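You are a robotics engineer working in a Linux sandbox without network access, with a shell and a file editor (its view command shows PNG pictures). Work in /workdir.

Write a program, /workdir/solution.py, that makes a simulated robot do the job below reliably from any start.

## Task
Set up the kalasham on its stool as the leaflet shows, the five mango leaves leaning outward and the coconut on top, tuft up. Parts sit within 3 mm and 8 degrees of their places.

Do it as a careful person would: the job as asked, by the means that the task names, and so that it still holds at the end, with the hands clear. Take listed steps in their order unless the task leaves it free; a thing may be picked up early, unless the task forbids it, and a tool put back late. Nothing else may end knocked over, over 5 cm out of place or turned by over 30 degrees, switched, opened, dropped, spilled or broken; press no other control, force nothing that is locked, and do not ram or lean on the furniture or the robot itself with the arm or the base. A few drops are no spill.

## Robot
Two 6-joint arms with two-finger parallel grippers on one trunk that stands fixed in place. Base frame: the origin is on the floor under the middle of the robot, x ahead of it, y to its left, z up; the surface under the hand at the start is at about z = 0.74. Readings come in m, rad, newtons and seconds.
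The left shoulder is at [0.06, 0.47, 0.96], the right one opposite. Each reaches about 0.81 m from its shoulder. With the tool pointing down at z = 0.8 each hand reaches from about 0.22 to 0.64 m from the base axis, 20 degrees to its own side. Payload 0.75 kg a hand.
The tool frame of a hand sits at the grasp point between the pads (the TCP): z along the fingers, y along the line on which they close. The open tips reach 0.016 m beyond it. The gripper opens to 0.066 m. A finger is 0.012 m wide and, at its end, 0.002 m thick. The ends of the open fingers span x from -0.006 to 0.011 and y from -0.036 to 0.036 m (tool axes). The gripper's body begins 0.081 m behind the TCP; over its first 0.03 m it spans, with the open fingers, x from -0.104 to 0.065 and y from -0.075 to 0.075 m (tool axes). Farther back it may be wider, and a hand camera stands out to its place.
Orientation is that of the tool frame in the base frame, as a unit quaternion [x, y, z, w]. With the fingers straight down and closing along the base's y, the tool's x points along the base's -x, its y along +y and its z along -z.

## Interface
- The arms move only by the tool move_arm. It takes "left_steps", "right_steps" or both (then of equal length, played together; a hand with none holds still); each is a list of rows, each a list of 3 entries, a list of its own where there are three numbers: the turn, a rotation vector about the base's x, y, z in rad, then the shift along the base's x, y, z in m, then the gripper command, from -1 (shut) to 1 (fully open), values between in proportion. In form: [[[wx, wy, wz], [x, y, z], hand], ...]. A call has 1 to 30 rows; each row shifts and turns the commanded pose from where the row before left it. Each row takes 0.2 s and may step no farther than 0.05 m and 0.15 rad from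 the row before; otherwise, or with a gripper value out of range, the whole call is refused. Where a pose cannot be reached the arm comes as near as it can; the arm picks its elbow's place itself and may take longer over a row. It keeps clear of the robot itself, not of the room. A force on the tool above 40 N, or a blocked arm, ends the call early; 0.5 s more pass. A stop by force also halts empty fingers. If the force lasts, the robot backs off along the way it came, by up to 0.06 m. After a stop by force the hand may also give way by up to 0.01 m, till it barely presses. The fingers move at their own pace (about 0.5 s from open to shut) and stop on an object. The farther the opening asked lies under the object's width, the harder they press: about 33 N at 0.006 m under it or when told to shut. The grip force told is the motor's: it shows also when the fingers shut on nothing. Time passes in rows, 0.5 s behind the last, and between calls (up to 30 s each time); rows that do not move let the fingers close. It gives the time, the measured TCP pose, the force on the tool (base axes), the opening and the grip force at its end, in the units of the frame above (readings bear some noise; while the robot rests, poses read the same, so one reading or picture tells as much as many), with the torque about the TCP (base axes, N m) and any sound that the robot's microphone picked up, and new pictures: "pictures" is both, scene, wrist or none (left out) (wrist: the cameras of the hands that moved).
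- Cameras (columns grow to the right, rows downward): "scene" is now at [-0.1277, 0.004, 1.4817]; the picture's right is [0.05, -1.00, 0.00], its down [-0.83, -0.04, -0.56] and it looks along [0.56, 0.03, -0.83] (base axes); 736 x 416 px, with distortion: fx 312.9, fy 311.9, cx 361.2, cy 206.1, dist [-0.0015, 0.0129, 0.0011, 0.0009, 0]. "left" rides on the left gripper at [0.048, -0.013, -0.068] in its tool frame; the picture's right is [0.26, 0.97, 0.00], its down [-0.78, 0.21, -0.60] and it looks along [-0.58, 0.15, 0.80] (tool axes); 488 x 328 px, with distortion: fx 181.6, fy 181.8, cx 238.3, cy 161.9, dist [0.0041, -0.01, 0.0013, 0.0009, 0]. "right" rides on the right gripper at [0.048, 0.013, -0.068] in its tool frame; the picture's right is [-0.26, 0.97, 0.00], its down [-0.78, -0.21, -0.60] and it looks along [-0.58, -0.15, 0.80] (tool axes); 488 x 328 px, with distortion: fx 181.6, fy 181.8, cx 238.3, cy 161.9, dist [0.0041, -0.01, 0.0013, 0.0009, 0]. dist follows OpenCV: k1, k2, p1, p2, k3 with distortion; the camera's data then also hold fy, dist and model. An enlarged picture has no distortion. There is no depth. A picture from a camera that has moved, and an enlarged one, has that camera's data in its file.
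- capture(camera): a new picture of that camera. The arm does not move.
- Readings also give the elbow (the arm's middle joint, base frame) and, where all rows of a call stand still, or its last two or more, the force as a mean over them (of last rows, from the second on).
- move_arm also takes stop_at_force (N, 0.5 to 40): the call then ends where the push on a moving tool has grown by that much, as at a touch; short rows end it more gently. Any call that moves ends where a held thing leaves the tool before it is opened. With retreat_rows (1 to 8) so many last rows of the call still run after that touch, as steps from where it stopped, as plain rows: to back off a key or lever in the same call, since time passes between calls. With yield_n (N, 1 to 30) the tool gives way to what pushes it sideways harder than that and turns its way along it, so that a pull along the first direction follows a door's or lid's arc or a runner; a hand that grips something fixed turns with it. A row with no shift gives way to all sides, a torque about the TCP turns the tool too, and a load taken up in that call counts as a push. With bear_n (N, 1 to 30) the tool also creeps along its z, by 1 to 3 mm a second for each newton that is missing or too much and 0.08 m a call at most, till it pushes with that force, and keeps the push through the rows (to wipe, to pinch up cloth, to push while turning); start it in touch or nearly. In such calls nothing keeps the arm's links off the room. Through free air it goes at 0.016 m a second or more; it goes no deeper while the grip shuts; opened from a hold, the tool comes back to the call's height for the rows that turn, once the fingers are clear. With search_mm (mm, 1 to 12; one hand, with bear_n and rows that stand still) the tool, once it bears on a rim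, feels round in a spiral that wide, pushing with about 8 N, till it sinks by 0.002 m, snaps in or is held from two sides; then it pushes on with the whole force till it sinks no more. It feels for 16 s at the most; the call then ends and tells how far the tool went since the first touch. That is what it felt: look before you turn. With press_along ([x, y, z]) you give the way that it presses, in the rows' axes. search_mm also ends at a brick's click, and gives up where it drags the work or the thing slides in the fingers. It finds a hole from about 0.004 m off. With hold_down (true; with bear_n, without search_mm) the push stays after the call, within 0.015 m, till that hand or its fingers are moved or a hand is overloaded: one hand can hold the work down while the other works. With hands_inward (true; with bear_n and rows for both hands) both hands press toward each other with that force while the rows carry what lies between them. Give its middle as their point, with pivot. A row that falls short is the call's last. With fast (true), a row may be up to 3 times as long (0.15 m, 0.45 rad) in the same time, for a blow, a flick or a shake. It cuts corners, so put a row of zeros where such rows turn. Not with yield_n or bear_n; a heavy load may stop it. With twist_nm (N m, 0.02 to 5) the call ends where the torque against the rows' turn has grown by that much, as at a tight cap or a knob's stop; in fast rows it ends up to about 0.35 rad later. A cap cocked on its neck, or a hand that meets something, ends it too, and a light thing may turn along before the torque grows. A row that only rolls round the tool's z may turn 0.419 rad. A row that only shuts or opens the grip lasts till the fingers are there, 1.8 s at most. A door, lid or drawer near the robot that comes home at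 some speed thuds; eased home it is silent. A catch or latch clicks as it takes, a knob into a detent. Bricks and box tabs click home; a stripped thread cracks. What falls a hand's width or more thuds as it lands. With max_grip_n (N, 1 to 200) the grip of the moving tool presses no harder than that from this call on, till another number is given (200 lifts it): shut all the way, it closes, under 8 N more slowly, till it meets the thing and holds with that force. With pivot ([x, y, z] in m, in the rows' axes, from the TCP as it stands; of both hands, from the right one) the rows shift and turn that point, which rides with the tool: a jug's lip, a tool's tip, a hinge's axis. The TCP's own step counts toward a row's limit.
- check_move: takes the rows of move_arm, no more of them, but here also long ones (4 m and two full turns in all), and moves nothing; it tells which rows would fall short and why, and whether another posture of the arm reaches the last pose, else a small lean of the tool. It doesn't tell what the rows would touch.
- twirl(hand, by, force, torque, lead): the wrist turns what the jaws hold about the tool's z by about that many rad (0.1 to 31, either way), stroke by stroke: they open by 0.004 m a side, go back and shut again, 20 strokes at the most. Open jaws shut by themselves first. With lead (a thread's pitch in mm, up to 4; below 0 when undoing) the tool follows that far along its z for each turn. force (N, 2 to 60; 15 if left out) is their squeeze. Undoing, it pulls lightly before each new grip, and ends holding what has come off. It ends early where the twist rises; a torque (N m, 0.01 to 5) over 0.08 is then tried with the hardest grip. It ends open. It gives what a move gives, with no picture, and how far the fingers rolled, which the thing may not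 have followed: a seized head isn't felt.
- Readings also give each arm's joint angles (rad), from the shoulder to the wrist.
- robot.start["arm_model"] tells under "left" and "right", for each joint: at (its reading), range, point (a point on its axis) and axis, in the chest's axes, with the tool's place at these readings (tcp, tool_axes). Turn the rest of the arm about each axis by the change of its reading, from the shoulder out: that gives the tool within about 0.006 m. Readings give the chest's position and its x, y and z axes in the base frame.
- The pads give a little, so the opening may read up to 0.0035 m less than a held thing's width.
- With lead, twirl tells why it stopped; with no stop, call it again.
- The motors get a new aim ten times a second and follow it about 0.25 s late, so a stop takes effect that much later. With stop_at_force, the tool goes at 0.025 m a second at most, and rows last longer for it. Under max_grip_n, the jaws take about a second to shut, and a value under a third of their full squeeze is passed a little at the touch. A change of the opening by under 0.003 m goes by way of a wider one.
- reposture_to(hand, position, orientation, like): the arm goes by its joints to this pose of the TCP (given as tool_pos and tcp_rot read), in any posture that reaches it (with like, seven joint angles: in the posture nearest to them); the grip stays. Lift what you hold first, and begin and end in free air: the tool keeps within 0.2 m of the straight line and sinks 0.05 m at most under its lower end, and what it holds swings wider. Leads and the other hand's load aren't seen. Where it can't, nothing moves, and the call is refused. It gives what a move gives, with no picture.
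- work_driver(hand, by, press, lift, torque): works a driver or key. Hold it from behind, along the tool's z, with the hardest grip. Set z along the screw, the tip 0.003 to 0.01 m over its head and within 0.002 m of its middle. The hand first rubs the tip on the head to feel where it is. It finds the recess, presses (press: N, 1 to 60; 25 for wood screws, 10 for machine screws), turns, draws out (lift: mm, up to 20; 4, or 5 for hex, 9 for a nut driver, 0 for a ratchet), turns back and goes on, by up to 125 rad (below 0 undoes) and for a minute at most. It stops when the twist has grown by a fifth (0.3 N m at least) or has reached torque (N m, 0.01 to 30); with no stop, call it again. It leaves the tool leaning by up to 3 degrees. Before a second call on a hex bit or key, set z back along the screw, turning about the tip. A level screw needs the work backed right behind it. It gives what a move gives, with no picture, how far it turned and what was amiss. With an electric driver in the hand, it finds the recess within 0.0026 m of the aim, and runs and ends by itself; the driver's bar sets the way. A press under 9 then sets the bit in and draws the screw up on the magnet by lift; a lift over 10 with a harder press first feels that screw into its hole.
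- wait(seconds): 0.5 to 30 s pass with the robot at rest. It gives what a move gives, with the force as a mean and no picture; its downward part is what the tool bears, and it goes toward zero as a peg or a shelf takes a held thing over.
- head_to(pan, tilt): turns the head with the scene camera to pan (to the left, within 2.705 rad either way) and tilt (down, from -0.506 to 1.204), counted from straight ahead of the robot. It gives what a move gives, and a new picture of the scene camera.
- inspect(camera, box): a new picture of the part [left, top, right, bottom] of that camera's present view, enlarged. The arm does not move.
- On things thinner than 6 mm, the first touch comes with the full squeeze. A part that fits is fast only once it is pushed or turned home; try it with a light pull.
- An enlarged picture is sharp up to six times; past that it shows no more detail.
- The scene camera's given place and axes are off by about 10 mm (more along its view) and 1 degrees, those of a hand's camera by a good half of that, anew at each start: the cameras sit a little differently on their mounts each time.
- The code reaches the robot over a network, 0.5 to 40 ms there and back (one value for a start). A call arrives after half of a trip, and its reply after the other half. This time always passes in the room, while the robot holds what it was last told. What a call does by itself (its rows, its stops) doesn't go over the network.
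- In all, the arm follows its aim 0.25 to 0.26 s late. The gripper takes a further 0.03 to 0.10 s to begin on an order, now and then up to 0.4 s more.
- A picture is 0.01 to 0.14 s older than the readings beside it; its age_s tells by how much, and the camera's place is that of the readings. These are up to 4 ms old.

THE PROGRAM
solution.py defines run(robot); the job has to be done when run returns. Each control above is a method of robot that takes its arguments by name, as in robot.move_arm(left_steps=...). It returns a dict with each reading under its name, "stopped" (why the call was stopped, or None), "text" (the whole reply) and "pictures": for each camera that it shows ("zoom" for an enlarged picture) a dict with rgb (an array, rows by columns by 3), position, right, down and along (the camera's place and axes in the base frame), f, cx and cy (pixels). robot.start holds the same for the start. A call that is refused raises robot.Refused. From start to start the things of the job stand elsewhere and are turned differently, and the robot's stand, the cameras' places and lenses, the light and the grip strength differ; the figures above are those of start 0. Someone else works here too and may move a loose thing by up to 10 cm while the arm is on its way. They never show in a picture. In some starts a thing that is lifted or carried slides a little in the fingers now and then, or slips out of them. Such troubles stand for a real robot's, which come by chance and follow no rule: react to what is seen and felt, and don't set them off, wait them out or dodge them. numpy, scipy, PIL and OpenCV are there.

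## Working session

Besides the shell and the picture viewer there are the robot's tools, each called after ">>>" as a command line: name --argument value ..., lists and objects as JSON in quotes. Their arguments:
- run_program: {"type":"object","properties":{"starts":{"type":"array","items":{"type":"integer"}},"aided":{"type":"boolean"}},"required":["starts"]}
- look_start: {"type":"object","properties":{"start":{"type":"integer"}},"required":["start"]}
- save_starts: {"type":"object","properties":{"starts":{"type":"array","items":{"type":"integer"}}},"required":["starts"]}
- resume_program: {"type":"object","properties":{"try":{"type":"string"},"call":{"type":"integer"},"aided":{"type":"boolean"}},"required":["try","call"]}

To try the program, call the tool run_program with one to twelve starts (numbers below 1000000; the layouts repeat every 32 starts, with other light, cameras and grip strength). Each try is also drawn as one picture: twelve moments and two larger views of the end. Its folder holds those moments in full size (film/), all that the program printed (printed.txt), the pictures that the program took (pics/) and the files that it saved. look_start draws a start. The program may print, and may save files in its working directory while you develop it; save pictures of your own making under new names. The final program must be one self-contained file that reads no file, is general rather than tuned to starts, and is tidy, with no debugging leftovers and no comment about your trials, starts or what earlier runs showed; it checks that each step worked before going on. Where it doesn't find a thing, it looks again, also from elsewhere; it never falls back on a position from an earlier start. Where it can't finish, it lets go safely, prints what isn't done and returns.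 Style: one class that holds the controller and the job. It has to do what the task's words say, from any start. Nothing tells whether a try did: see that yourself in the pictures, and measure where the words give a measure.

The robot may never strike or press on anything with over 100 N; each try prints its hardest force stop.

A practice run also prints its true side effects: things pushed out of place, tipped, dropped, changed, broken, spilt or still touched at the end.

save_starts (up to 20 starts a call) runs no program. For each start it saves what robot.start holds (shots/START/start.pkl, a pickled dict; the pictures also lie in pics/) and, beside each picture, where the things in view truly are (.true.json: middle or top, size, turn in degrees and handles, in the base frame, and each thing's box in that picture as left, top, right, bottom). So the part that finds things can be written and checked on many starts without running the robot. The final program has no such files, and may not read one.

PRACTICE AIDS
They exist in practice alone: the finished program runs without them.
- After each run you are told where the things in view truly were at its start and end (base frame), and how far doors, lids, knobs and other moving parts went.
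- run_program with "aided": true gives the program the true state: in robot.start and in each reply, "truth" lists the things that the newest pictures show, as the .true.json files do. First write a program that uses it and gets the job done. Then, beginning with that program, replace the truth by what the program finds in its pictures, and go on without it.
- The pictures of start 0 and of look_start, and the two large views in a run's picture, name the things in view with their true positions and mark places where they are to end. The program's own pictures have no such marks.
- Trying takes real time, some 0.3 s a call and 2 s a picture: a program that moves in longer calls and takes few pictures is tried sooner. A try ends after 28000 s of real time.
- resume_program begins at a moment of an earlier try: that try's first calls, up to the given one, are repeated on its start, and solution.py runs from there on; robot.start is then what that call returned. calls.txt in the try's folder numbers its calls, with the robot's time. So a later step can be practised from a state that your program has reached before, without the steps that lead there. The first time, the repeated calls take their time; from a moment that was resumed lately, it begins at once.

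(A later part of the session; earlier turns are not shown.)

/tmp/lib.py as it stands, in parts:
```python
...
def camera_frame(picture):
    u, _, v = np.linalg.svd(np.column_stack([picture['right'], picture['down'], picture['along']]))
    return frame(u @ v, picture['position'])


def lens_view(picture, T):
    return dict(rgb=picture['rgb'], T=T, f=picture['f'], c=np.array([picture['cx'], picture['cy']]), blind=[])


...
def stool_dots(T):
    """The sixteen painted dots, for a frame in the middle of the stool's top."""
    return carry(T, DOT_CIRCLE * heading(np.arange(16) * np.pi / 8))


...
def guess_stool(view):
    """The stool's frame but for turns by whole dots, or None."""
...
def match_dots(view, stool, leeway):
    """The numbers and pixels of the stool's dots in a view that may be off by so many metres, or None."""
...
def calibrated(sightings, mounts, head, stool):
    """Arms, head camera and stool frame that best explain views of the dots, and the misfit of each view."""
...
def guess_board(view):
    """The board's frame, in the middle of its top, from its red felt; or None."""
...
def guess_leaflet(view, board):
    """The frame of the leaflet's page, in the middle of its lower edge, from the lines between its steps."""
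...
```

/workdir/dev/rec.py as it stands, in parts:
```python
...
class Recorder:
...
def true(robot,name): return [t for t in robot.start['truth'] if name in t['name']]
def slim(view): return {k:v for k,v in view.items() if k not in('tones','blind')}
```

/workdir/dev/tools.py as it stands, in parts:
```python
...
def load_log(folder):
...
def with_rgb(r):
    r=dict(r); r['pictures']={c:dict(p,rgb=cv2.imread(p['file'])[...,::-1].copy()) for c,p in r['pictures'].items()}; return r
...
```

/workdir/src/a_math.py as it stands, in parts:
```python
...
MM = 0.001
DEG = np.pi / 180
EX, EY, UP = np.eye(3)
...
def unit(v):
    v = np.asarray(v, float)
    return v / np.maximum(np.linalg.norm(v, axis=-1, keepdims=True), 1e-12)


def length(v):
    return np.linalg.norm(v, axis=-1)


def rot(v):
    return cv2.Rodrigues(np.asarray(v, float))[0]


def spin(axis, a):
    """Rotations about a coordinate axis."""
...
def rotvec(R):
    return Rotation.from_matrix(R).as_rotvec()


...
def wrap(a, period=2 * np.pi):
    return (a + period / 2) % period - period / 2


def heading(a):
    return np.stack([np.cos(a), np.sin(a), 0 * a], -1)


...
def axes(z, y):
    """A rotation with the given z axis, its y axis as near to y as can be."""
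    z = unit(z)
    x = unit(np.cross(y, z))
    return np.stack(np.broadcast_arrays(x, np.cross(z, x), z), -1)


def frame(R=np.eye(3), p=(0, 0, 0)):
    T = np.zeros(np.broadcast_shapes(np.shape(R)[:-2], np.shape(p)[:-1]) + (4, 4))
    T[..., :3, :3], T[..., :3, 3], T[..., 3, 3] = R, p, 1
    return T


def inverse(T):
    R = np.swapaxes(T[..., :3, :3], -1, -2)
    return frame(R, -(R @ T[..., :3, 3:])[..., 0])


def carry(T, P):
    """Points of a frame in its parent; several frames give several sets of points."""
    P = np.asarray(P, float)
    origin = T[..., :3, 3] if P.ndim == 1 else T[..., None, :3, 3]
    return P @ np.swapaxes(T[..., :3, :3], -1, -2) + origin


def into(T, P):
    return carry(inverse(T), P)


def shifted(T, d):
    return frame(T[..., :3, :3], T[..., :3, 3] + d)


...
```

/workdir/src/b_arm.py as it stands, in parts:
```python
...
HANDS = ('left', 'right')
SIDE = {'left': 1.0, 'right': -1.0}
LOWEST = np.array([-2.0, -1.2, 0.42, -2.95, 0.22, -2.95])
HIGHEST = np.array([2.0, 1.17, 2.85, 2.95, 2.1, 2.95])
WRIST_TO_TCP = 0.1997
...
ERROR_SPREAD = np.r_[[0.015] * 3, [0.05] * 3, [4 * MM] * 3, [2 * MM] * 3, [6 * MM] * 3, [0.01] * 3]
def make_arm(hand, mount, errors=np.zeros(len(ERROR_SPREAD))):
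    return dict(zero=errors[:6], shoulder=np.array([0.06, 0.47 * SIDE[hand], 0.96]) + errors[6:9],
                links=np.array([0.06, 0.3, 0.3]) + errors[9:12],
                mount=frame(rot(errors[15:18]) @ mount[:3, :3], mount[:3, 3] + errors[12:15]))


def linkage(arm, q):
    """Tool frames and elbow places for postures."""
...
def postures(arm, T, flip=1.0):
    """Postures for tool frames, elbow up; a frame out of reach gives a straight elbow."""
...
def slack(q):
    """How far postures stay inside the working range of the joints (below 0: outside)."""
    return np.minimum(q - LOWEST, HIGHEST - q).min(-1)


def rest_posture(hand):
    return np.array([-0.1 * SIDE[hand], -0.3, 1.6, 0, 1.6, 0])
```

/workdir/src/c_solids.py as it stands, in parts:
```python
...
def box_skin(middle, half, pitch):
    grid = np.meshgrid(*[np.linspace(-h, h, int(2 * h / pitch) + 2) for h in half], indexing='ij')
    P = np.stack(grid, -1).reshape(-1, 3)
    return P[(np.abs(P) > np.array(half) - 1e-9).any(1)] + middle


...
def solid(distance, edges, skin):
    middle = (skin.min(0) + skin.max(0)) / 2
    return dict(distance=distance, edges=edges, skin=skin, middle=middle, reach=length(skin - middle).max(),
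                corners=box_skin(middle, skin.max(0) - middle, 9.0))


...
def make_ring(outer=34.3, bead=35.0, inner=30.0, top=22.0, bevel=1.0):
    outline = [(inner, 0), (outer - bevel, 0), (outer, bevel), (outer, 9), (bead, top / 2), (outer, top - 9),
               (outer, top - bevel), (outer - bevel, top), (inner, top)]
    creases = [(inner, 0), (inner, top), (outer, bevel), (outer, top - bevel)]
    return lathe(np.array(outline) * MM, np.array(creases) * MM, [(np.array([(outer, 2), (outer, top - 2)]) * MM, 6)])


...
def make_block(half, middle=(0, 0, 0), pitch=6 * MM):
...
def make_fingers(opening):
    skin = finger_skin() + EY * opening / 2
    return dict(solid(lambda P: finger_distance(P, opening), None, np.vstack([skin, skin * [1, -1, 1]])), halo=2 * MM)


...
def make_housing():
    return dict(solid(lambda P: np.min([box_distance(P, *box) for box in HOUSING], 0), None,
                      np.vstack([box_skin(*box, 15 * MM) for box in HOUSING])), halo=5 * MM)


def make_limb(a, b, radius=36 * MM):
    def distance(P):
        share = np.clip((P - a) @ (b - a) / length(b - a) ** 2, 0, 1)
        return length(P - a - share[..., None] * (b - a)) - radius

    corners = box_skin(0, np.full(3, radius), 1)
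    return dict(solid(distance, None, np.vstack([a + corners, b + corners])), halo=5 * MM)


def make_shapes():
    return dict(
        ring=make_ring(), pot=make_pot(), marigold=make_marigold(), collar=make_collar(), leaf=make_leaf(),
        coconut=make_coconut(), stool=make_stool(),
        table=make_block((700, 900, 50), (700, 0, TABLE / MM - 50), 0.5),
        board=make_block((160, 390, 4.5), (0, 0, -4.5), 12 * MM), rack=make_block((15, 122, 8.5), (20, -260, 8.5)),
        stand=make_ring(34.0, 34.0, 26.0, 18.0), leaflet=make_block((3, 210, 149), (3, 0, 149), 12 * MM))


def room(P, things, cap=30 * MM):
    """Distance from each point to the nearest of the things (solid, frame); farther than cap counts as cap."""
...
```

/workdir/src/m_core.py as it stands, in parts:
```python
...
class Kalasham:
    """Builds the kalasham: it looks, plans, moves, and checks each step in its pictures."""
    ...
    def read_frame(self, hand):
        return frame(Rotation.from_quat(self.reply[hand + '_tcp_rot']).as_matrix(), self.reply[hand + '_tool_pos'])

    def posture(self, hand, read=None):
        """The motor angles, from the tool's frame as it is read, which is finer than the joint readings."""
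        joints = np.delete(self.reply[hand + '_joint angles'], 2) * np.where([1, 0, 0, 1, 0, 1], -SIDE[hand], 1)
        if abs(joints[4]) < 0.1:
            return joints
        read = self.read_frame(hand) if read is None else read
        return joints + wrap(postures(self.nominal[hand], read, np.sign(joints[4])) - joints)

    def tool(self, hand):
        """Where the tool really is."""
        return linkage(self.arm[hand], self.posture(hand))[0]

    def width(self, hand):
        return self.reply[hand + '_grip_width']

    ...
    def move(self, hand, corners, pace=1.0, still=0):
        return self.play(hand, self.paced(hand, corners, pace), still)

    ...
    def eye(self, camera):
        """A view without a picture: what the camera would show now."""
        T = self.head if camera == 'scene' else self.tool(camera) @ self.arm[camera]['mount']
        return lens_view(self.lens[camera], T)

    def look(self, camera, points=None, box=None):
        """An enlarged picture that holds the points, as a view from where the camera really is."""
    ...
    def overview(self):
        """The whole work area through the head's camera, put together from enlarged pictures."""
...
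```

```bash
cd /workdir; cat src/m_core.py dev/tools.py dev/rec.py dev/s1.py dev/f1.py dev/f3.py dev/build.sh; ls runs
```

```text
# ---------------------------------------------------------------- the controller and the job

class Kalasham:
    """Builds the kalasham: it looks, plans, moves, and checks each step in its pictures."""

    def __init__(self, robot):
        self.robot, self.reply = robot, robot.start
        self.random = np.random.default_rng(1)
        self.lens = {name: robot.start['pictures'][name] for name in ('scene',) + HANDS}
        self.mount = {hand: inverse(self.read_frame(hand)) @ camera_frame(self.lens[hand]) for hand in HANDS}
        self.nominal = {hand: make_arm(hand, self.mount[hand]) for hand in HANDS}
        self.arm = dict(self.nominal)
        self.head = camera_frame(self.lens['scene'])
        self.aim = {hand: self.read_frame(hand) for hand in HANDS}
        self.opening = {hand: WIDEST for hand in HANDS}
        self.held = {hand: None for hand in HANDS}
        self.things = {}

    # ------------------------------------------------------------ readings and motion

    def read_frame(self, hand):
        return frame(Rotation.from_quat(self.reply[hand + '_tcp_rot']).as_matrix(), self.reply[hand + '_tool_pos'])

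    def posture(self, hand, read=None):
        """The motor angles, from the tool's frame as it is read, which is finer than the joint readings."""
        joints = np.delete(self.reply[hand + '_joint angles'], 2) * np.where([1, 0, 0, 1, 0, 1], -SIDE[hand], 1)
        if abs(joints[4]) < 0.1:
            return joints
        read = self.read_frame(hand) if read is None else read
        return joints + wrap(postures(self.nominal[hand], read, np.sign(joints[4])) - joints)

    def tool(self, hand):
        """Where the tool really is."""
        return linkage(self.arm[hand], self.posture(hand))[0]

    def width(self, hand):
        return self.reply[hand + '_grip_width']

    def play(self, hand, way, still=0, **options):
        """Sends postures as rows, one each. Gives False if the arm was stopped."""
        frames = list(linkage(self.nominal[hand], np.reshape(way, (-1, 6)))[0])
        frames += (frames[-1:] or [self.aim[hand]]) * still
        grip = float(np.clip(2 * self.opening[hand] / WIDEST - 1, -1, 1))
        while frames:
            rows = []
            for T in frames[:30]:
                last, self.aim[hand] = self.aim[hand], T
                rows.append([rotvec(T[:3, :3] @ last[:3, :3].T).tolist(), (T - last)[:3, 3].tolist(), grip])
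            frames = frames[30:]
            self.reply = self.robot.move_arm(**{hand + '_steps': rows}, **options)
            if self.reply['stopped'] or 'out of reach' in self.reply['text']:
                self.aim[hand] = self.read_frame(hand)
                return False
        return True

    def aimed(self, hand):
        """The posture that the arm was last told."""
        return self.posture(hand, self.aim[hand])

    def paced(self, hand, corners, pace=1.0):
        """Postures a row apart along a way from the last aim through the corners, eased at both ends."""
        corners = np.vstack([self.aimed(hand), corners])
        fine = np.vstack([np.linspace(a, b, 24, endpoint=False) for a, b in zip(corners, corners[1:])] + [corners[-1]])
        T = linkage(self.nominal[hand], fine)[0]
        turn = length(rotvec(T[1:, :3, :3] @ np.swapaxes(T[:-1, :3, :3], 1, 2)))
        cost = np.max([length(np.diff(T[:, :3, 3], axis=0)) / 0.042, turn / 0.13,
                       np.abs(np.diff(fine, axis=0)).max(1) / 0.16], 0) / pace
        done = np.r_[0, np.cumsum(cost + 1e-9)]
        count = int(np.ceil(done[-1] + 0.7))
        shares = np.minimum(0.5 + 0.5 * np.minimum(np.arange(count), np.arange(count)[::-1]), 1)
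        shares = shares if shares.sum() >= done[-1] else np.r_[shares[:1], 1, shares[1:]]
        at = np.cumsum(shares) / shares.sum() * done[-1]
        return np.column_stack([np.interp(at, done, column) for column in fine.T])

    def move(self, hand, corners, pace=1.0, still=0):
        return self.play(hand, self.paced(hand, corners, pace), still)

    # ------------------------------------------------------------ looking

    def eye(self, camera):
        """A view without a picture: what the camera would show now."""
        T = self.head if camera == 'scene' else self.tool(camera) @ self.arm[camera]['mount']
        return lens_view(self.lens[camera], T)

    def look(self, camera, points=None, box=None):
        """An enlarged picture that holds the points, as a view from where the camera really is."""
        height, width = self.lens[camera]['rgb'].shape[:2]
        size = np.array([width, height])
        if points is not None:
            uv = np.clip(project(self.eye(camera), points), 0, size)
            half = np.clip(((uv.max(0) - uv.min(0)) / 2 / size).max(), 1 / 12, 0.5) * size
            middle = np.clip((uv.max(0) + uv.min(0)) / 2, half, size - half)
            box = np.r_[middle - half, middle + half]
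        box = [int(round(x)) for x in ((0, 0, width, height) if box is None else box)]
        picture = self.robot.inspect(camera=camera, box=box)['pictures']['zoom']
        view = dict(lens_view(picture, self.head), camera=camera)
        if camera != 'scene':
            view['q'] = self.posture(camera, camera_frame(picture) @ inverse(self.mount[camera]))
            view['T'] = linkage(self.arm[camera], view['q'])[0] @ self.arm[camera]['mount']
        return view

    def overview(self):
        """The whole work area through the head's camera, put together from enlarged pictures."""
        size = np.array(self.lens['scene']['rgb'].shape[1::-1])
        uv = np.clip(project(self.eye('scene'), WORK_AREA), 0, size)
        tile = size // 4
        counts = np.ceil((uv.max(0) - uv.min(0)) / (tile - 4)).astype(int)
        low = np.minimum(uv.min(0), size - tile)
        high = np.maximum(uv.max(0) - tile, low)
        corners = np.column_stack(combinations(*[np.linspace(*span) for span in zip(low, high, counts)])).astype(int)
        return mosaic([self.look('scene', box=np.r_[corner, corner + tile]) for corner in corners])

import pickle, time, glob, sys, os
_src=''.join(open(f).read() for f in sorted(glob.glob('/workdir/src/[a-y]_*.py'))); open('/tmp/lib.py','w').write(_src); exec(compile(_src,'/tmp/lib.py','exec'))
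np.set_printoptions(precision=3, suppress=True, linewidth=170)
from mont import mont
def overlay(view,items,s=2,crop=None,pad=15):
    im=cv2.resize(np.ascontiguousarray(view['rgb'][...,::-1]),None,fx=s,fy=s,interpolation=cv2.INTER_CUBIC); al=[]
    for k,(shape,T) in enumerate(items):
        P,uv,n,kind=outline(view,shape,T,[it for j,it in enumerate(items) if j!=k]); al.append(uv)
        for p,nn,kk in zip(uv,n,kind):
            q=(p+0.5)*s-0.5
            cv2.circle(im,tuple(int(x*16) for x in q),16,[(255,255,0),(255,0,255),(255,255,255)][min(kk,2)],-1,cv2.LINE_AA,4)
            if kk==1 and crop=='n': cv2.line(im,tuple(int(x) for x in q),tuple(int(x) for x in q+nn*6),(255,0,255))
    if crop and sum(len(a) for a in al):
        a=np.vstack(al); c=(a.min(0)+a.max(0))/2; h=(a.max(0)-a.min(0)).max()/2+pad
        im=cv2.getRectSubPix(im,(int(2*h*s),int(2*h*s)),tuple(map(float,c*s)))
    return im
def geo_views():
    V,X,tr=pickle.load(open('/workdir/dev/geo.pkl','rb'))
    return {k:dict(rgb=v['rgb'],T=frame(v['R'],v['C']),f=v['f'],c=v['c'],blind=[],doubt=doubt(0.5*MM,0.15*DEG)) for k,v in V.items()},tr
def shapefit(make,params,sig,T,views,rounds=5,spread=None):
    "params: dict name->value/tuple; sig: same keys -> sd"
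    keys=list(params); sizes=[np.size(params[k]) for k in keys]
    x0=np.concatenate([np.ravel(params[k]) for k in keys]).astype(float); sg=np.concatenate([np.broadcast_to(np.ravel(sig[k]),n) for k,n in zip(keys,sizes)]).astype(float)
    def un(x): return {k:(tuple(v) if np.ndim(params[k]) else v[0]) for k,v in zip(keys,np.split(x,np.cumsum(sizes)[:-1]))}
    x=x0.copy(); spread=doubt(2*MM,2*DEG) if spread is None else spread
    (r,),views=fit([(make(**un(x)),T,spread)],views); T=r['T']; ux=np.zeros(len(x)); up=np.zeros(6+6*len(views))
    for it in range(rounds):
        width=max(1.0,4-it*0.6); sh=make(**un(x)); alt=[make(**un(x+np.eye(len(x))[j]*0.02)) for j in range(len(x))]
        A=[];b=[];W=[]; c=carry(T,sh['middle'])
        for k,v in enumerate(views):
            eye=into(T,v['T'][:3,3]); Pall=sh['edges'](eye)[0]
            P,uv,n,kind=outline(v,sh,T); idx=cKDTree(Pall).query(into(T,P))[1]
            off,st=nearest_edges(edge_strength(v,uv,n,kind,int(width*2.5)+2),width)
            M=normal_motion(v,P,n,c); J=np.zeros((len(P),len(x)+6+6*len(views)))
            for j,a in enumerate(alt):
                Pa=a['edges'](eye)[0]
                if len(Pa)!=len(Pall): Pa=Pa[cKDTree(Pa).query(Pall)[1]]
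                J[:,j]=(M[:,:3]*((Pa-Pall)[idx]@T[:3,:3].T)).sum(1)/0.02*sg[j]
            J[:,len(x):len(x)+6]=M@spread; J[:,len(x)+6+6*k:len(x)+12+6*k]=-M@v['doubt']
            A.append(J);b.append(off);W.append(st)
        A=np.vstack(A);b=np.concatenate(b);W=np.concatenate(W); step=np.zeros(A.shape[1]); u=np.r_[ux,up]
        for _ in range(5):
            w=W/(1+((b-A@step)/(0.6*width))**2)**2; N=(A.T*w)@A+np.eye(len(u)); step=np.linalg.solve(N,(A.T*w)@b-u)
        ux+=step[:len(x)]; up+=step[len(x):]; x=x0+ux*sg; m=spread@step[len(x):len(x)+6]; T=shifted(turned(T,m[3:],c),m[:3])
        for k,v in enumerate(views):
            m=v['doubt']@step[len(x)+6+6*k:len(x)+12+6*k]; v['T']=shifted(turned(v['T'],m[3:],c),m[:3])
    sd=np.sqrt(np.diag(np.linalg.inv(N)))[:len(x)]*sg
    for k,a,s in zip(keys,np.split(x,np.cumsum(sizes)[:-1]),np.split(sd,np.cumsum(sizes)[:-1])): print(k,np.round(a,2),'+-',np.round(s,2))
    print('inliers',np.mean((np.abs(b)<1)&(W>0)),'pose',T[:3,3],np.degrees(rotvec(T[:3,:3])))
    return make(**un(x)),T,views

def load_log(folder):
    "[(name,kw,reply)]; pictures hold their file name"
    out=[]; f=open(folder+'/log.pkl','rb'); names=sorted(glob.glob(folder+'/pics/*_zoom.png'),key=lambda x:int(os.path.basename(x).split('_')[0]))
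    while True:
        try: out.append(pickle.load(f))
        except Exception: break
    Z=[r['pictures']['zoom'] for n,kw,r in out if n=='inspect']
    for p,name in zip(Z[::-1],names[::-1]): p['file']=name
    for c,p in out[0][2]['pictures'].items(): p['file']=f'{folder}/pics/000_{c}.png'
    return out
def with_rgb(r):
    r=dict(r); r['pictures']={c:dict(p,rgb=cv2.imread(p['file'])[...,::-1].copy()) for c,p in r['pictures'].items()}; return r
def survey_of(folder):
    L=load_log(folder); Z=[]
    for n,(name,kw,r) in enumerate(L):
        if name=='inspect' and kw['camera']=='scene':
            p=with_rgb(r)['pictures']['zoom']; Z.append(dict(lens_view(p,camera_frame(p)),camera='scene'))
        elif Z: break
    tiles=[z for z in Z if abs(z['f']/Z[0]['f']-1)<0.02]
    return mosaic(tiles),Z[len(tiles)],L[0][2].get('truth')
def tr(truth,name): return [t for t in truth if name in t['name']]


# ======== development harness
import pickle, time, sys, os, traceback
np.set_printoptions(precision=3, suppress=True, linewidth=170)
class Recorder:
    def __init__(s,robot):
        s.robot=robot; s.start=robot.start; s.Refused=robot.Refused; s.n=0; s.file=open('log.pkl','wb'); s.truth=robot.start.get('truth'); s.put('start',{},robot.start)
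    def put(s,name,kw,r):
        r=dict(r); r['pictures']={c:{k:v for k,v in p.items() if k!='rgb'} for c,p in r.get('pictures',{}).items()}
        pickle.dump((name,kw,r),s.file); s.file.flush()
    def __getattr__(s,name):
        def call(**kw):
            r=getattr(s.robot,name)(**kw); s.n+=1; s.put(name,kw,r)
            if r.get('truth'): s.truth=r['truth']
            if r.get('stopped') or 'out of reach' in r.get('text',''): print('!! call',s.n,r.get('stopped'),[l for l in r['text'].split('\n') if 'reach' in l])
            return r
        return call
def true(robot,name): return [t for t in robot.start['truth'] if name in t['name']]
def slim(view): return {k:v for k,v in view.items() if k not in('tones','blind')}
def run(robot):
    k=Kalasham(Recorder(robot))
    for h in HANDS: k.move(h,[rest_posture(h)])
    v=k.overview()
    c=np.array(true(robot,'stool')[0]['centre'])
    z=k.look('scene',c+box_skin(0*c,np.ones(3)*0.06,1))
    pickle.dump((slim(v),slim(z),robot.start['truth'],{h:k.posture(h) for h in HANDS}),open('survey.pkl','wb'))
    cv2.imwrite('survey.png',v['rgb'][...,::-1])
from tools import *
out={}
for f in sorted(glob.glob('runs/009*')):
    v,z,t=survey_of(f); t0=time.time()
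    S=guess_stool(v); m=match_dots(z,S,0.01)
    mounts={h:np.eye(4) for h in HANDS}
    arms,head,S2,mis=calibrated([(z,*m)],mounts,v['T'],S)
    st=tr(t,'stool')[0]
    print(f[-2:],len(m[0]),mis,(S2[:3,3]-st['centre'])*1000,wrap(bearing(S2[:3,0])/DEG-st['yaw'],22.5).round(1),(head-v['T'])[:3,3]*1000,rotvec(head[:3,:3]@v['T'][:3,:3].T)/DEG,'%.1f'%(time.time()-t0))
    # express in the true frame
    k=np.round((st['yaw']*DEG-bearing(S2[:3,0]))/(22.5*DEG)); S2=S2@frame(spin(2,k*22.5*DEG))
    St=frame(spin(2,st['yaw']*DEG),np.r_[st['centre'][:2],STOOL_TOP]); v['T']=St@inverse(S2)@head
    out[int(f[-2:])]=(v,t)
pickle.dump(out,open('dev/surv.pkl','wb'))
ims=[]
for n in (32,33,34,35,38,41):
    v,t=out[n]; b=tr(t,'board')[0]; B=frame(spin(2,b['yaw']*DEG+np.pi/2),b['centre'])
    g=np.stack(np.meshgrid(np.arange(450,-450,-1)*MM,np.arange(200,-200,-1)*MM),-1)
    W=carry(B,np.dstack([g[...,1],g[...,0],0*g[...,0]]).reshape(-1,3)); W[:,2]=0.749 if n<35 else 0.767
    uv=project(v,W).reshape(g.shape).astype(np.float32); im=cv2.remap(v['rgb'][...,::-1].copy(),uv,None,cv2.INTER_CUBIC)
    for x in range(50,900,100): im[::4,x]=(255,255,0)
    for y in range(0,400,100): im[y,::4]=(255,255,0)
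    ims.append(im)
mont([ims[i] for i in (0,3,1,4,2,5)],'/tmp/v.png',2)
print(b)
from tools import *
out=pickle.load(open('dev/surv.pkl','rb')); S=make_shapes(); S['leaflet']['page']=True
NAME=dict(ring='pot ring',pot='kalasham pot',marigold='marigold',collar='collar',coconut='coconut',leaf='leaf')
ims=[]
for n in [int(a) for a in sys.argv[1:]]:
    v,t=out[n]; t0=time.time(); v['white']=np.array([1.07,1,0.82])
    B=guess_board(v); v['white']=table_white(v,B)
    (r,),_=fit([(S['board'],B,doubt([3*MM,3*MM,0],[0,0,1*DEG]))],[v]); B=r['T']; b=tr(t,'board')[0]
    L=guess_leaflet(v,B); st=tr(t,'stool')[0]
    print(n,'board',((B[:3,3]-b['centre'])*1000).round(1)[:2],round(r['match'],2),'leaflet',carry(L,[0.086,0,0.044]),bearing(L[:3,1])/DEG-180,'%.1fs'%(time.time()-t0))
    ground=[(S['table'],np.eye(4)),(S['board'],B)]
    known=[(S['rack'],B),(S['stand'],B@frame(p=(0.08,0.31,0))),(S['stool'],frame(spin(2,st['yaw']*DEG),np.r_[st['centre'][:2],STOOL_TOP])),(S['leaflet'],L)]
    for kind in ['pot','coconut','collar','marigold','ring']+['leaf']*5:
        t0=time.time(); r=find(v,kind,S[kind],known,ground+known)
        if r is None: print('  ',kind,'NONE'); continue
        T=r['T']; known.append((S[kind],T)); c=carry(T,S[kind]['middle'])
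        x=min(tr(t,NAME[kind]),key=lambda x:length(c-x['centre'])); e=(c-x['centre'])*1000; dt=angle(T[:3,2],UP)/DEG-x['tilt']
        print('  ',kind.ljust(8),'w%.2f m%.2f f%.2f n%d'%(r['worth'],r['match'],r['fill'],r['count']),e.round(0),'tilt %d %+.0f'%(x['tilt'],dt),'%.1fs'%(time.time()-t0),'<<<<' if length(e)>5 or abs(dt)>6 else '')
    im=overlay(v,[(S['board'],B)]+known,1); uv=project(v,np.array([(x,y,z) for x in(.27,.8) for y in(-.52,.52) for z in(.74,.8)])); lo=np.maximum(uv.min(0),0).astype(int); hi=uv.max(0).astype(int)
    ims.append(im[lo[1]:hi[1],lo[0]:hi[0]])
mont(ims[:2],'/tmp/v.png',1,1500)
#!/bin/sh
# usage: dev/build.sh [experiment]   (no argument: the final program)
cd /workdir
if [ -n "$1" ]; then cat src/[a-y]_*.py dev/rec.py dev/$1.py > solution.py; else cat src/[a-z]_*.py > solution.py; fi
python3 -c "compile(open('solution.py').read(),'solution.py','exec')"
001_start0
004_start0
005_start0
006_start0
006_start22
006_start25
007_start3
008_start0
008_start22
009_start32
009_start33
009_start34
009_start35
009_start36
009_start37
009_start38
009_start39
009_start40
009_start41
009_start42
009_start43
```

View /tmp/v.png

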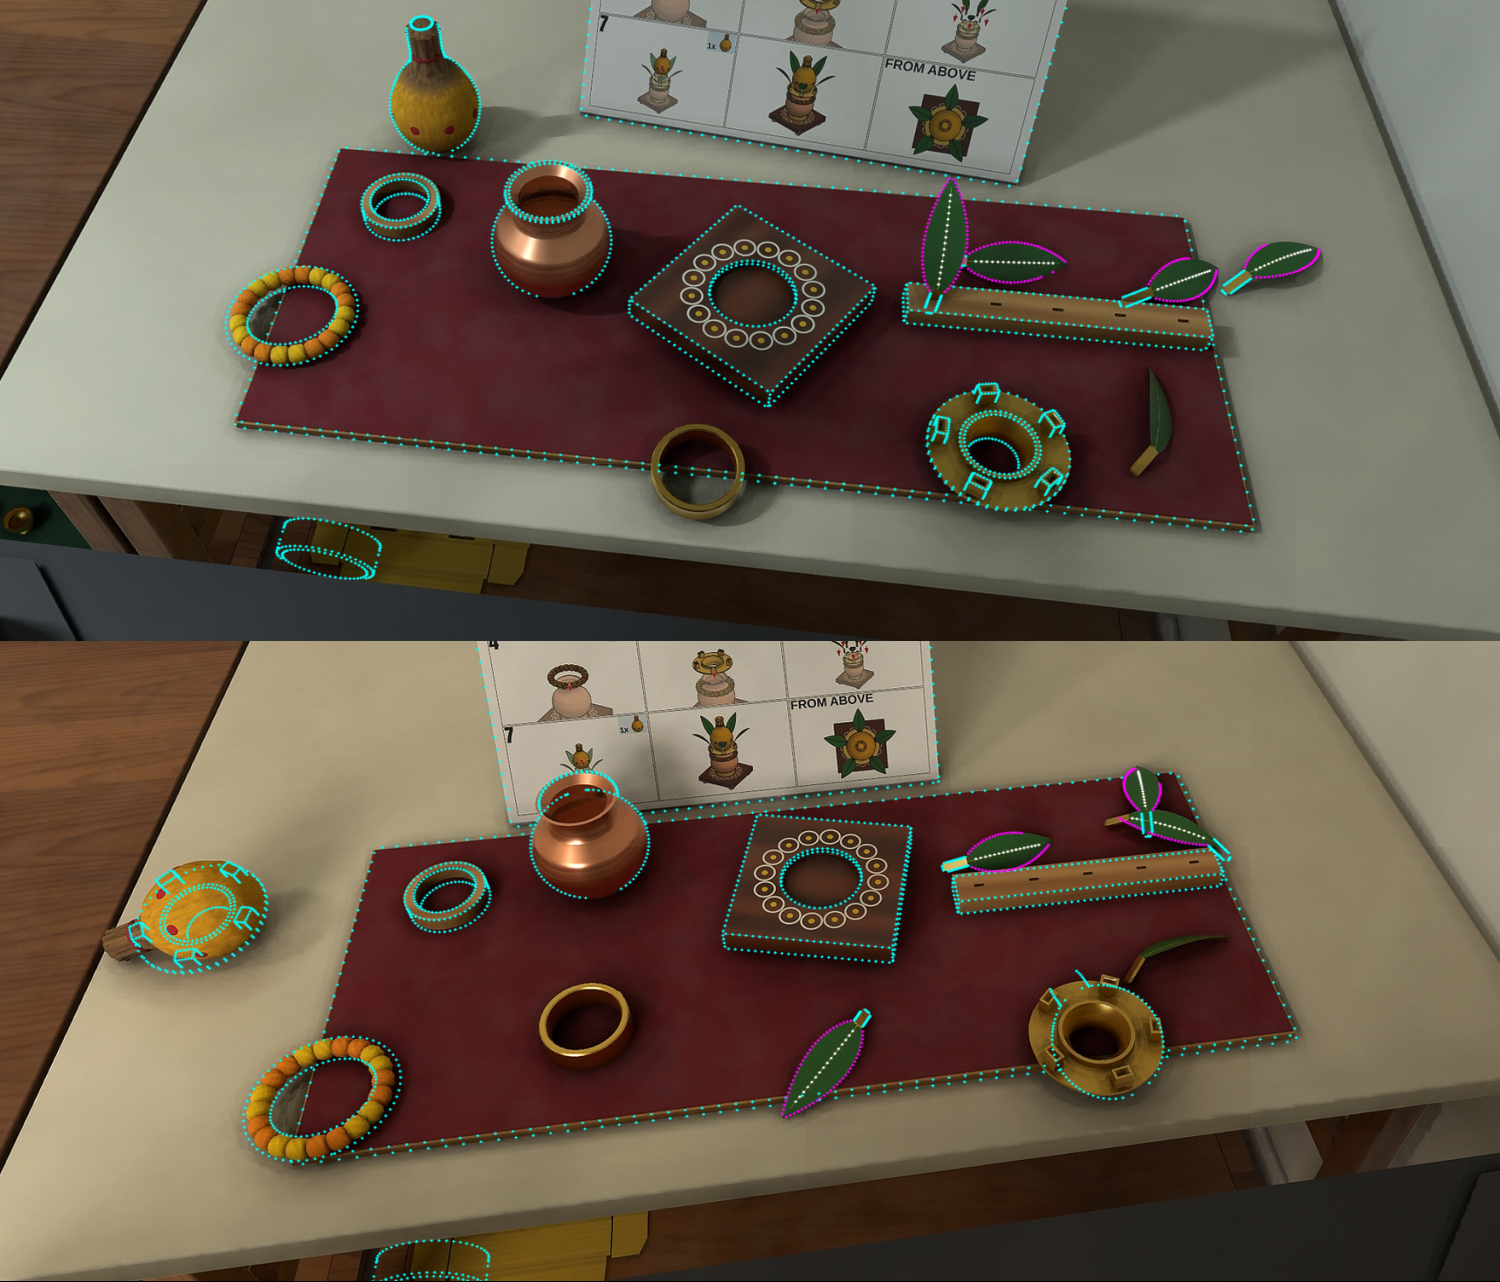

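```bash
cd /workdir; python3 - <<'E'
import json
t=json.load(open('shots/0/pics/000_scene.true.json'))
for x in (t if isinstance(t,list) else t.get('things',t)): print(x)
E
ls runs/004_start0/pics | wc -l; ls runs/005_start0/pics | head -80 | tr '\n' ' '; python3 -c "
import pickle
V,X,tr=pickle.load(open('/workdir/dev/geo.pkl','rb'))
for k,v in V.items(): print(k,v['rgb'].shape,round(v['f']),v['C'].round(3), end=' | ')
"
```

```text
{'name': 'kalasham stool', 'centre': [0.497, -0.019, 0.764], 'size': [0.144, 0.144, 0.03], 'yaw': -34.0, 'tilt': 0, 'foot_top_z': [0.749, 0.779], 'box': [338, 138, 407, 193]}
{'name': 'brass pot ring', 'centre': [0.333, 0.012, 0.759], 'size': [0.07, 0.07, 0.022], 'yaw': 84.0, 'tilt': 13, 'foot_top_z': [0.739, 0.778], 'box': [347, 200, 373, 226]}
{'name': 'kalasham pot', 'centre': [0.525, 0.152, 0.798], 'size': [0.1, 0.1, 0.099], 'yaw': 9.0, 'tilt': 0, 'foot_top_z': [0.749, 0.848], 'box': [298, 128, 332, 167]}
{'name': 'marigold ring', 'centre': [0.447, 0.361, 0.757], 'size': [0.11, 0.11, 0.022], 'yaw': 4.0, 'tilt': 0, 'foot_top_z': [0.746, 0.768], 'box': [223, 162, 260, 191]}
{'name': 'brass leaf collar', 'centre': [0.376, -0.211, 0.765], 'size': [0.105, 0.105, 0.033], 'yaw': -7.0, 'tilt': 0, 'foot_top_z': [0.749, 0.782], 'box': [423, 184, 462, 218]}
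{'name': 'enamel mango leaf', 'centre': [0.553, -0.17, 0.797], 'size': [0.066, 0.034, 0.092], 'yaw': 0.0, 'tilt': 2, 'foot_top_z': [0.75, 0.844], 'box': [419, 126, 431, 162]}
{'name': 'enamel mango leaf', 'centre': [0.428, -0.329, 0.751], 'size': [0.066, 0.034, 0.092], 'yaw': 30.0, 'tilt': 66, 'foot_top_z': [0.701, 0.802], 'box': [478, 177, 488, 206]}
{'name': 'enamel mango leaf', 'centre': [0.583, -0.234, 0.751], 'size': [0.066, 0.034, 0.092], 'yaw': -39.0, 'tilt': 66, 'foot_top_z': [0.701, 0.802], 'box': [430, 144, 458, 155]}
{'name': 'enamel mango leaf', 'centre': [0.61, -0.469, 0.741], 'size': [0.066, 0.034, 0.092], 'yaw': -56.0, 'tilt': 55, 'foot_top_z': [0.688, 0.795], 'box': [501, 140, 526, 155]}
{'name': 'enamel mango leaf', 'centre': [0.577, -0.376, 0.746], 'size': [0.066, 0.034, 0.092], 'yaw': -20.0, 'tilt': 64, 'foot_top_z': [0.693, 0.8], 'box': [474, 146, 499, 159]}
{'name': 'turmeric coconut', 'centre': [0.688, 0.288, 0.808], 'size': [0.083, 0.083, 0.136], 'yaw': -59.0, 'tilt': 0, 'foot_top_z': [0.74, 0.876], 'box': [267, 88, 293, 126]}
{'name': 'red felt board', 'centre': [0.5, -0.01, 0.753], 'size': [0.78, 0.32, 0.026], 'yaw': -90.0, 'tilt': 0, 'foot_top_z': [0.74, 0.766], 'box': [226, 128, 512, 219]}
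38
000_left.json 000_left.png 000_right.json 000_right.png 000_scene.json 000_scene.png 005_right.json 005_right.png 005_scene.json 005_scene.png 006_zoom.json 006_zoom.png 008_right.json 008_right.png 008_scene.json 008_scene.png 009_zoom.json 009_zoom.png 012_right.json 012_right.png 012_scene.json 012_scene.png 013_zoom.json 013_zoom.png 015_right.json 015_right.png 015_scene.json 015_scene.png 016_zoom.json 016_zoom.png 018_right.json 018_right.png 020_zoom.json 020_zoom.png 021_right.json 021_right.png 022_zoom.json 022_zoom.png 024_right.json 024_right.png 026_zoom.json 026_zoom.png 027_right.json 027_right.png 028_zoom.json 028_zoom.png 030_left.json 030_left.png 032_zoom.json 032_zoom.png 034_left.json 034_left.png 035_zoom.json 035_zoom.png 038_left.json 038_left.png 039_zoom.json 039_zoom.png 040_left.json 040_left.png 041_zoom.json 041_zoom.png 044_left.json 044_left.png 045_zoom.json 045_zoom.png 4_002 (327, 488, 3) 440 [ 0.354 -0.209  0.947] | 4_004 (327, 488, 3) 440 [ 0.304 -0.251  0.898] | 4_006 (327, 488, 3) 442 [ 0.266 -0.282  0.862] | 4_009 (327, 488, 3) 442 [ 0.314 -0.157  0.897] | 4_011 (327, 488, 3) 443 [ 0.407 -0.317  0.922] | 4_013 (327, 488, 3) 442 [ 0.31  -0.356  0.86 ] | 4_016 (327, 488, 3) 442 [ 0.402 -0.25   0.882] | 4_019 (327, 488, 3) 440 [ 0.426 -0.415  0.88 ] | 5_006 (416, 736, 3) 1146 [-0.128  0.004  1.482] | 5_009 (416, 736, 3) 1146 [-0.128  0.004  1.482] | 5_013 (416, 736, 3) 1146 [-0.128  0.004  1.482] | 5_016 (416, 736, 3) 1146 [-0.128  0.004  1.482] | 5_020 (327, 488, 3) 368 [ 0.391 -0.096  0.962] | 5_022 (327, 488, 3) 369 [ 0.344 -0.145  0.856] | 5_026 (327, 488, 3) 491 [ 0.232 -0.303  0.846] | 5_028 (327, 488, 3) 402 [ 0.374 -0.247  0.848] | 5_032 (327, 488, 3) 492 [0.252 0.077 0.886] | 5_035 (327, 488, 3) 368 [0.376 0.35  0.906] |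 5_039 (327, 488, 3) 440 [0.394 0.195 0.966] | 5_041 (327, 488, 3) 368 [0.319 0.231 0.835] | 5_045 (327, 488, 3) 368 [0.44  0.311 0.843] | 
```

```bash
cd /workdir
python3 - <<'E'
import re
s=open('src/c_solids.py').read()
s=s.replace('''def make_limb(a, b''','''@cache
def gripper_probes(opening):
    """Points on the gripper, and how much room each should have."""
    fingers, housing = make_fingers(opening)['skin'], make_housing()['skin']
    return np.vstack([fingers, housing]), np.r_[np.interp(-fingers[:, 2], [-16 * MM, 0, 70 * MM], [0, MM, 7 * MM]),
                                                np.full(len(housing), 10 * MM)]


def make_limb(a, b''')
s=s.replace('''        stand=make_ring(34.0, 34.0, 26.0, 18.0), leaflet=make_block((3, 210, 149), (3, 0, 149), 12 * MM))''','''        stand=make_ring(34.0, 34.0, 26.0, 18.0), leaflet=make_block((3, 210, 149), (3, 0, 149), 12 * MM),
        wall=make_block((900, 50, 900), (500, -670, 900), 0.5), trunk=make_block((150, 600, 440), (0, 0, 440), 0.5))''')
open('src/c_solids.py','w').write(s)
s=open('src/m_core.py').read()
s=s.replace('''        self.things = {}
''','''        self.shapes = make_shapes()
        self.at = {name: np.eye(4) for name in ('table', 'wall', 'trunk')}
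        self.white = {}
''')
s=s.replace('''        view = dict(lens_view(picture, self.head), camera=camera)
        if camera''','''        view = dict(lens_view(picture, self.head), camera=camera, blind=self.in_the_way(camera))
        if camera''')
s=s.replace('''        return lens_view(self.lens[camera], T)
''','''        return dict(lens_view(self.lens[camera], T), blind=self.in_the_way(camera))

    def in_the_way(self, camera):
        """The parts of the robot that may hide things from a camera."""
        return [part for hand in HANDS for part in self.limbs(hand)[:1 if hand == camera else None]]
''')
open('src/m_core.py','w').write(s)
s=open('src/b_arm.py').read()
s=s.replace('''SIDE = {'left': 1.0, 'right': -1.0}
''','''SIDE = {'left': 1.0, 'right': -1.0}
OTHER = {'left': 'right', 'right': 'left'}
''')
s+='''def travel(a, b):
    """A measure of the way between postures, about in metres."""
    return length((a - b) * [0.5, 0.5, 0.35, 0.12, 0.2, 0.08])


'''
open('src/b_arm.py','w').write(s)
E
cat > src/n_route.py <<'E'
    # ------------------------------------------------------------ keeping clear

    def shape(self, name):
        return self.shapes[name.rstrip('0123456789')]

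    def solids(self, *but):
        """The things that stand or lie somewhere, with their frames."""
        return [(self.shape(name), T) for name, T in self.at.items() if name not in but]

    def limbs(self, hand, q=None, opening=None):
        """An arm's parts with their frames, the fingers first."""
        T, elbow = linkage(self.arm[hand], self.posture(hand) if q is None else q)
        wrist = carry(T, -WRIST_TO_TCP * UP)
        return [(make_fingers(self.width(hand) if opening is None else opening), T), (make_housing(), T),
                (make_limb(elbow, wrist), np.eye(4)), (make_limb(self.arm[hand]['shoulder'], elbow), np.eye(4))]

    def load(self, hand):
        """What a hand holds, with its frame, in a list."""
        if self.held[hand] is None:
            return []
        name, G = self.held[hand]
        return [(self.shape(name), self.tool(hand) @ G)]

    def obstacles(self, hand, *but):
        return self.solids(*but) + self.limbs(OTHER[hand]) + self.load(OTHER[hand])

    def clearance(self, hand, q, things, opening=None, carried=None):
        """For each posture, the room that the arm has beyond what it should have."""
        T, elbow = linkage(self.arm[hand], q)
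        P, margin = gripper_probes(round(self.width(hand) if opening is None else opening, 3))
        if carried is not None:
            skin = carry(carried[1], self.shape(carried[0])['sparse'])
            P, margin = np.vstack([P, skin]), np.r_[margin, np.full(len(skin), 4 * MM)]
        forearm = np.linspace(elbow, carry(T, -WRIST_TO_TCP * UP), 7, axis=-2)
        return np.minimum((room(carry(T, P), things) - margin).min(-1), room(forearm, things, 0.08).min(-1) - 0.05)

    def way_clear(self, hand, a, b, things, least):
        """Whether the straight way between postures is clear; only near its ends may it be as tight as least."""
        far = travel(a, b)
        q = np.linspace(a, b, int(far / 0.012) + 2)
        for part in (slice(2, None, 5), slice(None)):
            from_end = np.minimum(travel(q[part], least[0]), travel(q[part], least[1]))
            needed = np.minimum(least[2] + 0.15 * from_end, 10 * MM)
            if (self.clearance(hand, q[part], things, carried=self.held[hand]) < needed).any():
                return False
        return True

    def route(self, hand, goal):
        """Corners of a clear way to a posture, or None."""
        start, things = self.posture(hand), self.obstacles(hand)
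        tightest = self.clearance(hand, np.array([start, goal]), things, carried=self.held[hand]).min()
        least = (start, goal, min(tightest - 2 * MM, 0))
        if self.way_clear(hand, start, goal, things, least):
            return [goal]
        reached = ([[start]], [[goal]])
        for attempt in range(160):
            mine, theirs = reached[attempt % 2], reached[1 - attempt % 2]
            way = mine[self.random.integers(len(mine))] if attempt > 40 else mine[0]
            step = self.random.normal([0, -0.3, 0, 0, 0, 0], [0.12, 0.15, 0.25, 0.2, 0.25, 0.2])
            step += self.random.uniform(0, 0.3) * (rest_posture(hand) - way[-1])
            via = np.clip(way[-1] + step * self.random.uniform(0.4, 1 + attempt / 60), LOWEST, HIGHEST)
            if not self.way_clear(hand, way[-1], via, things, least):
                continue
            mine.append(way + [via])
            for rest in sorted(theirs, key=lambda other: travel(other[-1], via))[:3]:
                if self.way_clear(hand, via, rest[-1], things, least):
                    corners = way + [via] + rest[::-1]
                    return (corners[::-1] if attempt % 2 else corners)[1:]
        return None

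    def go(self, hand, goal, still=0):
        corners = self.route(hand, goal)
        return corners is not None and self.move(hand, corners, still=still)

    def viewpoints(self, hand, target, near, far, lowest, count=1500):
        """Postures within reach from which a hand's camera sees a point ahead of its fingers."""
        rise, distance = self.random.uniform(lowest, 85 * DEG, count), self.random.uniform(near, far, (count, 1))
        out = heading(self.random.uniform(0, 2 * np.pi, count)) * np.cos(rise)[:, None] + np.sin(rise)[:, None] * UP
        R = axes(-out, self.random.standard_normal((count, 3))) @ spin(0, -self.random.uniform(12, 24, count) * DEG)
        q = postures(self.arm[hand], frame(R, target + out * distance) @ inverse(self.arm[hand]['mount']))
        return q[slack(q) > 0.08]

E
cat > src/o_calib.py <<'E'
    # ------------------------------------------------------------ calibration

    def telling_postures(self, hand, count):
        """Postures whose views of the stool tell most about an arm's errors."""
        stool = self.at['stool']
        q = self.viewpoints(hand, stool[:3, 3], 0.19, 0.3, 35 * DEG, 3000)
        q = q[(np.abs(q[:, 3]) < 2.2) & (np.abs(q[:, 5]) < 2.6)][:250]
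        q = q[self.clearance(hand, q, self.obstacles(hand) + [(make_block((400, 600, 75)), frame(p=(0.55, 0, 0.8)))]) > 0.012]

        def sights(errors):
            arm = make_arm(hand, self.mount[hand], errors * ERROR_SPREAD)
            P = into(linkage(arm, q)[0] @ arm['mount'], stool_dots(stool)[::4])
            return (P[..., :2] / P[..., 2:]).reshape(len(q), -1)

        size = len(ERROR_SPREAD)
        J = np.stack([sights(0.01 * step) - sights(0 * step) for step in np.eye(size)], -1) / (0.01 * 0.002)
        gains, known, chosen = np.swapaxes(J, 1, 2) @ J, np.eye(size), []
        for _ in range(count):
            worth = np.linalg.slogdet(known + gains)[1]
            worth[chosen] = -np.inf
            chosen.append(worth.argmax())
            known = known + gains[chosen[-1]]
        return list(q[chosen])

    def calibrate(self):
        """Learns from the stool's dots how the arms and cameras differ from what their readings say."""
        head = camera_frame(self.lens['scene'])
        sightings = []

        def sight(camera, leeway):
            stool = self.at['stool']
            view = self.look(camera, carry(stool, box_skin(0, np.array([55 * MM + leeway] * 2 + [MM]), 1)))
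            found = match_dots(view, stool, 2 * leeway)
            if found is not None:
                sightings.append((view, *found))
                self.arm, self.head, self.at['stool'], misfit = calibrated(sightings, self.mount, head, stool)
                print('sight', camera, len(found[0]), misfit.round(2))
            return found is not None

        if not sight('scene', 10 * MM):
            return False
        for hand in HANDS:
            seen = 0
            for _ in range(3):
                todo = self.telling_postures(hand, 8 - seen)
                while todo:
                    q = todo.pop(int(np.argmin(travel(np.array(todo), self.posture(hand)))))
                    seen += self.go(hand, q, still=3) and sight(hand, (30 if seen < 3 else 12) * MM)
                if seen >= 7:
                    break
            self.go(hand, rest_posture(hand))
            if seen < 5:
                return False
        return True

E
python3 - <<'E'
s=open('/workdir/src/c_solids.py').read()
s=s.replace('''    return dict(distance=distance, edges=edges, skin=skin, middle=middle, reach=length(skin - middle).max(),
''','''    sparse = skin[np.unique(np.rint(skin / (9 * MM)) @ [1e6, 1e3, 1], return_index=True)[1]]
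    return dict(distance=distance, edges=edges, skin=skin, sparse=sparse, middle=middle, reach=length(skin - middle).max(),
''')
open('/workdir/src/c_solids.py','w').write(s)
E
cat > dev/s2.py <<'E'
def run(robot):
    k=Kalasham(Recorder(robot)); t0=time.process_time()
    for h in HANDS: k.move(h,[rest_posture(h)])
    v=k.overview(); v['white']=np.array([1.07,1,0.82])
    k.at['stool']=guess_stool(v); B=guess_board(v); k.at['board']=B; k.at['leaflet']=guess_leaflet(v,B)
    print('cal',k.calibrate(),time.process_time()-t0,k.reply['clock'])
    st=true(robot,'stool')[0]; print('stool err',(k.at['stool'][:3,3]-st['centre'])*1000)
    for h in HANDS: print(h,k.arm[h]['zero']*1000,k.arm[h]['shoulder'],k.arm[h]['links'],(k.arm[h]['mount']-k.mount[h])[:3,3]*1000,rotvec(k.arm[h]['mount'][:3,:3]@k.mount[h][:3,:3].T)/DEG)
    out=[]
    # right gripper in front of the left camera
    P=np.array([0.42,-0.05,1.02])
    z=unit([0.7,0.5,-0.5])
    for roll,op in ((0,0.066),(90,0.0),(0,0.0),(90,0.03),(180,0.03),(-90,0.03)):
        T=frame(axes(z,np.cross(UP,z))@spin(2,-roll*DEG+np.pi/2),P); q=postures(k.arm['right'],T); q[5]=np.clip(q[5],-2.9,2.9); print(roll,q,slack(q))
        k.opening['right']=op; print(k.go('right',q,still=5),k.width('right'))
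        if not out:
            c=P-0.05*z; Q=k.viewpoints('left',c,0.24,0.28,-10*DEG,20000); E=(linkage(k.arm['left'],Q)[0]@k.arm['left']['mount'])[:,:3,3]
            Q=Q[np.argsort(-unit(E-c)@unit(np.cross(UP,z)))[:50]]; Q=Q[k.clearance('left',Q,k.obstacles('left'))>0.015]
            print('left',k.go('left',Q[0],still=4))
        T=k.tool('right')
        for cam,box in (('left',((0,0,-0.06),(0.07,0.07,0.08))),('left',((0,0,0),(0.02,0.03,0.02))),('scene',((0,0,-0.09),(0.1,0.09,0.11)))):
            w=k.look(cam,carry(T,box_skin(np.array(box[0]),np.array(box[1]),1))); out.append((slim(w),T,k.width('right')))
        out.append((slim(k.look('right',carry(T,box_skin(0,np.array([.03,.04,.03]),1)))),T,k.width('right')))
    pickle.dump(out,open('grip.pkl','wb'))
    # how near may the hands come?
    k.go('left',rest_posture('left'))
    for h in HANDS: k.opening[h]=0.02
    P=np.array([0.42,0,0.98]); Ts={h:frame(axes([0.55,-0.6*SIDE[h],-0.5],UP),P) for h in HANDS}
    k.go('right',postures(k.arm['right'],Ts['right']),still=2)
    for d in (0.1,0.06,0.045,0.03,0.02):
        T=shifted(Ts['left'],EY*d+EX*0.0); q=postures(k.arm['left'],T)
        ok=k.go('left',q,still=3) if d>0.09 else k.move('left',[q],still=3)
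        print(d,ok,(k.tool('left')-T)[:3,3]*1000,'clear',k.clearance('left',k.posture('left'),k.limbs('right')))
    print(k.reply['text']); k.look('scene',P+box_skin(0,np.ones(3)*0.1,1))
E
sed -i "s/if k not in('tones','blind')/if k not in('tones','blind','hsv')/" dev/rec.py; dev/build.sh s2; cat > dev/fake.py <<'E'
"A kinematic stand-in for the robot, to catch slips of the pen before a run: pictures are blank."
from tools import *
class Refused(Exception): pass
class Fake:
    Refused=Refused
    def __init__(s,folder):
        s.start=with_rgb(load_log(folder)[0][2]); s.r=dict(s.start); s.k=Kalasham(s); s.q={h:s.k.posture(h) for h in HANDS}; s.T={h:s.k.read_frame(h) for h in HANDS}
    def move_arm(s,**kw):
        s.r=dict(s.r)
        for h in HANDS:
            for w,d,g in kw.get(h+'_steps',[]):
                assert length(w)<=0.15 and length(d)<=0.05,(w,d)
                s.T[h]=frame(rot(w)@s.T[h][:3,:3],s.T[h][:3,3]+d); s.q[h]=s.q[h]+wrap(postures(s.k.nominal[h],s.T[h])-s.q[h]); s.r[h+'_grip_width']=(g+1)*0.033; s.r['clock']+=0.2
            s.r[h+'_tool_pos']=s.T[h][:3,3]; s.r[h+'_tcp_rot']=Rotation.from_matrix(s.T[h][:3,:3]).as_quat()
            s.r[h+'_joint angles']=np.insert(s.q[h]*np.where([1,0,0,1,0,1],-SIDE[h],1),2,0)
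        return s.r
E
cat > /tmp/t.py <<'E'
import sys; sys.path.insert(0,'/workdir/dev')
from fake import *
k=Kalasham(Fake('runs/009_start32')); v,t=pickle.load(open('dev/surv.pkl','rb'))[32]; v['white']=np.array([1.07,1,0.82])
for h in HANDS: k.move(h,[rest_posture(h)])
k.at['stool']=guess_stool(v); B=guess_board(v); k.at['board']=B; k.at['leaflet']=guess_leaflet(v,B)
print(len(gripper_probes(0.066)[0]),{n:len(s['sparse']) for n,s in k.shapes.items()})
for h in HANDS:
    t0=time.time(); Q=k.telling_postures(h,8); print(np.array(Q),time.time()-t0)
    for q in Q: t0=time.time(); r=k.route(h,q); print(len(r),'%.2f'%(time.time()-t0),k.move(h,r),end=' ')
    k.go(h,rest_posture(h))
E
python3 /tmp/t.py
```

```text
1106 {'ring': 98, 'pot': 656, 'marigold': 202, 'collar': 234, 'leaf': 58, 'coconut': 372, 'stool': 706, 'table': 40, 'board': 3752, 'rack': 284, 'stand': 120, 'leaflet': 1924, 'wall': 50, 'trunk': 24}
[[-0.914  0.745  0.957  0.148  1.124 -0.294]
 [-0.653  0.669  1.15  -0.431  0.986 -2.471]
 [-1.243  0.406  1.774  1.295  0.771  1.537]
 [-0.61   0.293  1.948 -1.332  0.392 -1.656]
 [-1.025  0.326  1.795  0.621  0.45  -1.282]
 [-1.117  0.963  0.523  0.481  1.46  -2.598]
 [-0.389  0.979  0.718 -0.946  1.479 -1.121]
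 [-0.725  0.814  0.825 -0.142  1.326  1.025]] 0.29029369354248047
1 0.04 True 1 0.02 True 1 0.03 True 1 0.03 True 1 0.02 True 1 0.03 True 1 0.03 True 1 0.03 True [[ 0.894  0.576  1.247 -0.192  0.98   0.572]
 [ 0.36   0.896  0.786  0.784  1.414  2.516]
 [ 1.219  0.401  1.754 -1.16   0.816 -1.761]
 [ 0.486  0.409  1.707  1.105  0.606  1.961]
 [ 0.752  0.917  0.577  0.08   1.494 -1.546]
 [ 0.746  0.188  1.831  0.178  0.551 -0.201]
 [ 0.632  0.977  0.536  0.315  1.518  1.798]
 [ 1.226  0.875  0.742 -0.567  1.427  1.977]] 0.32587242126464844
1 0.06 True 1 0.05 True 1 0.07 True 1 0.03 True 1 0.04 True 1 0.04 True 1 0.06 True 1 0.04 True 
```

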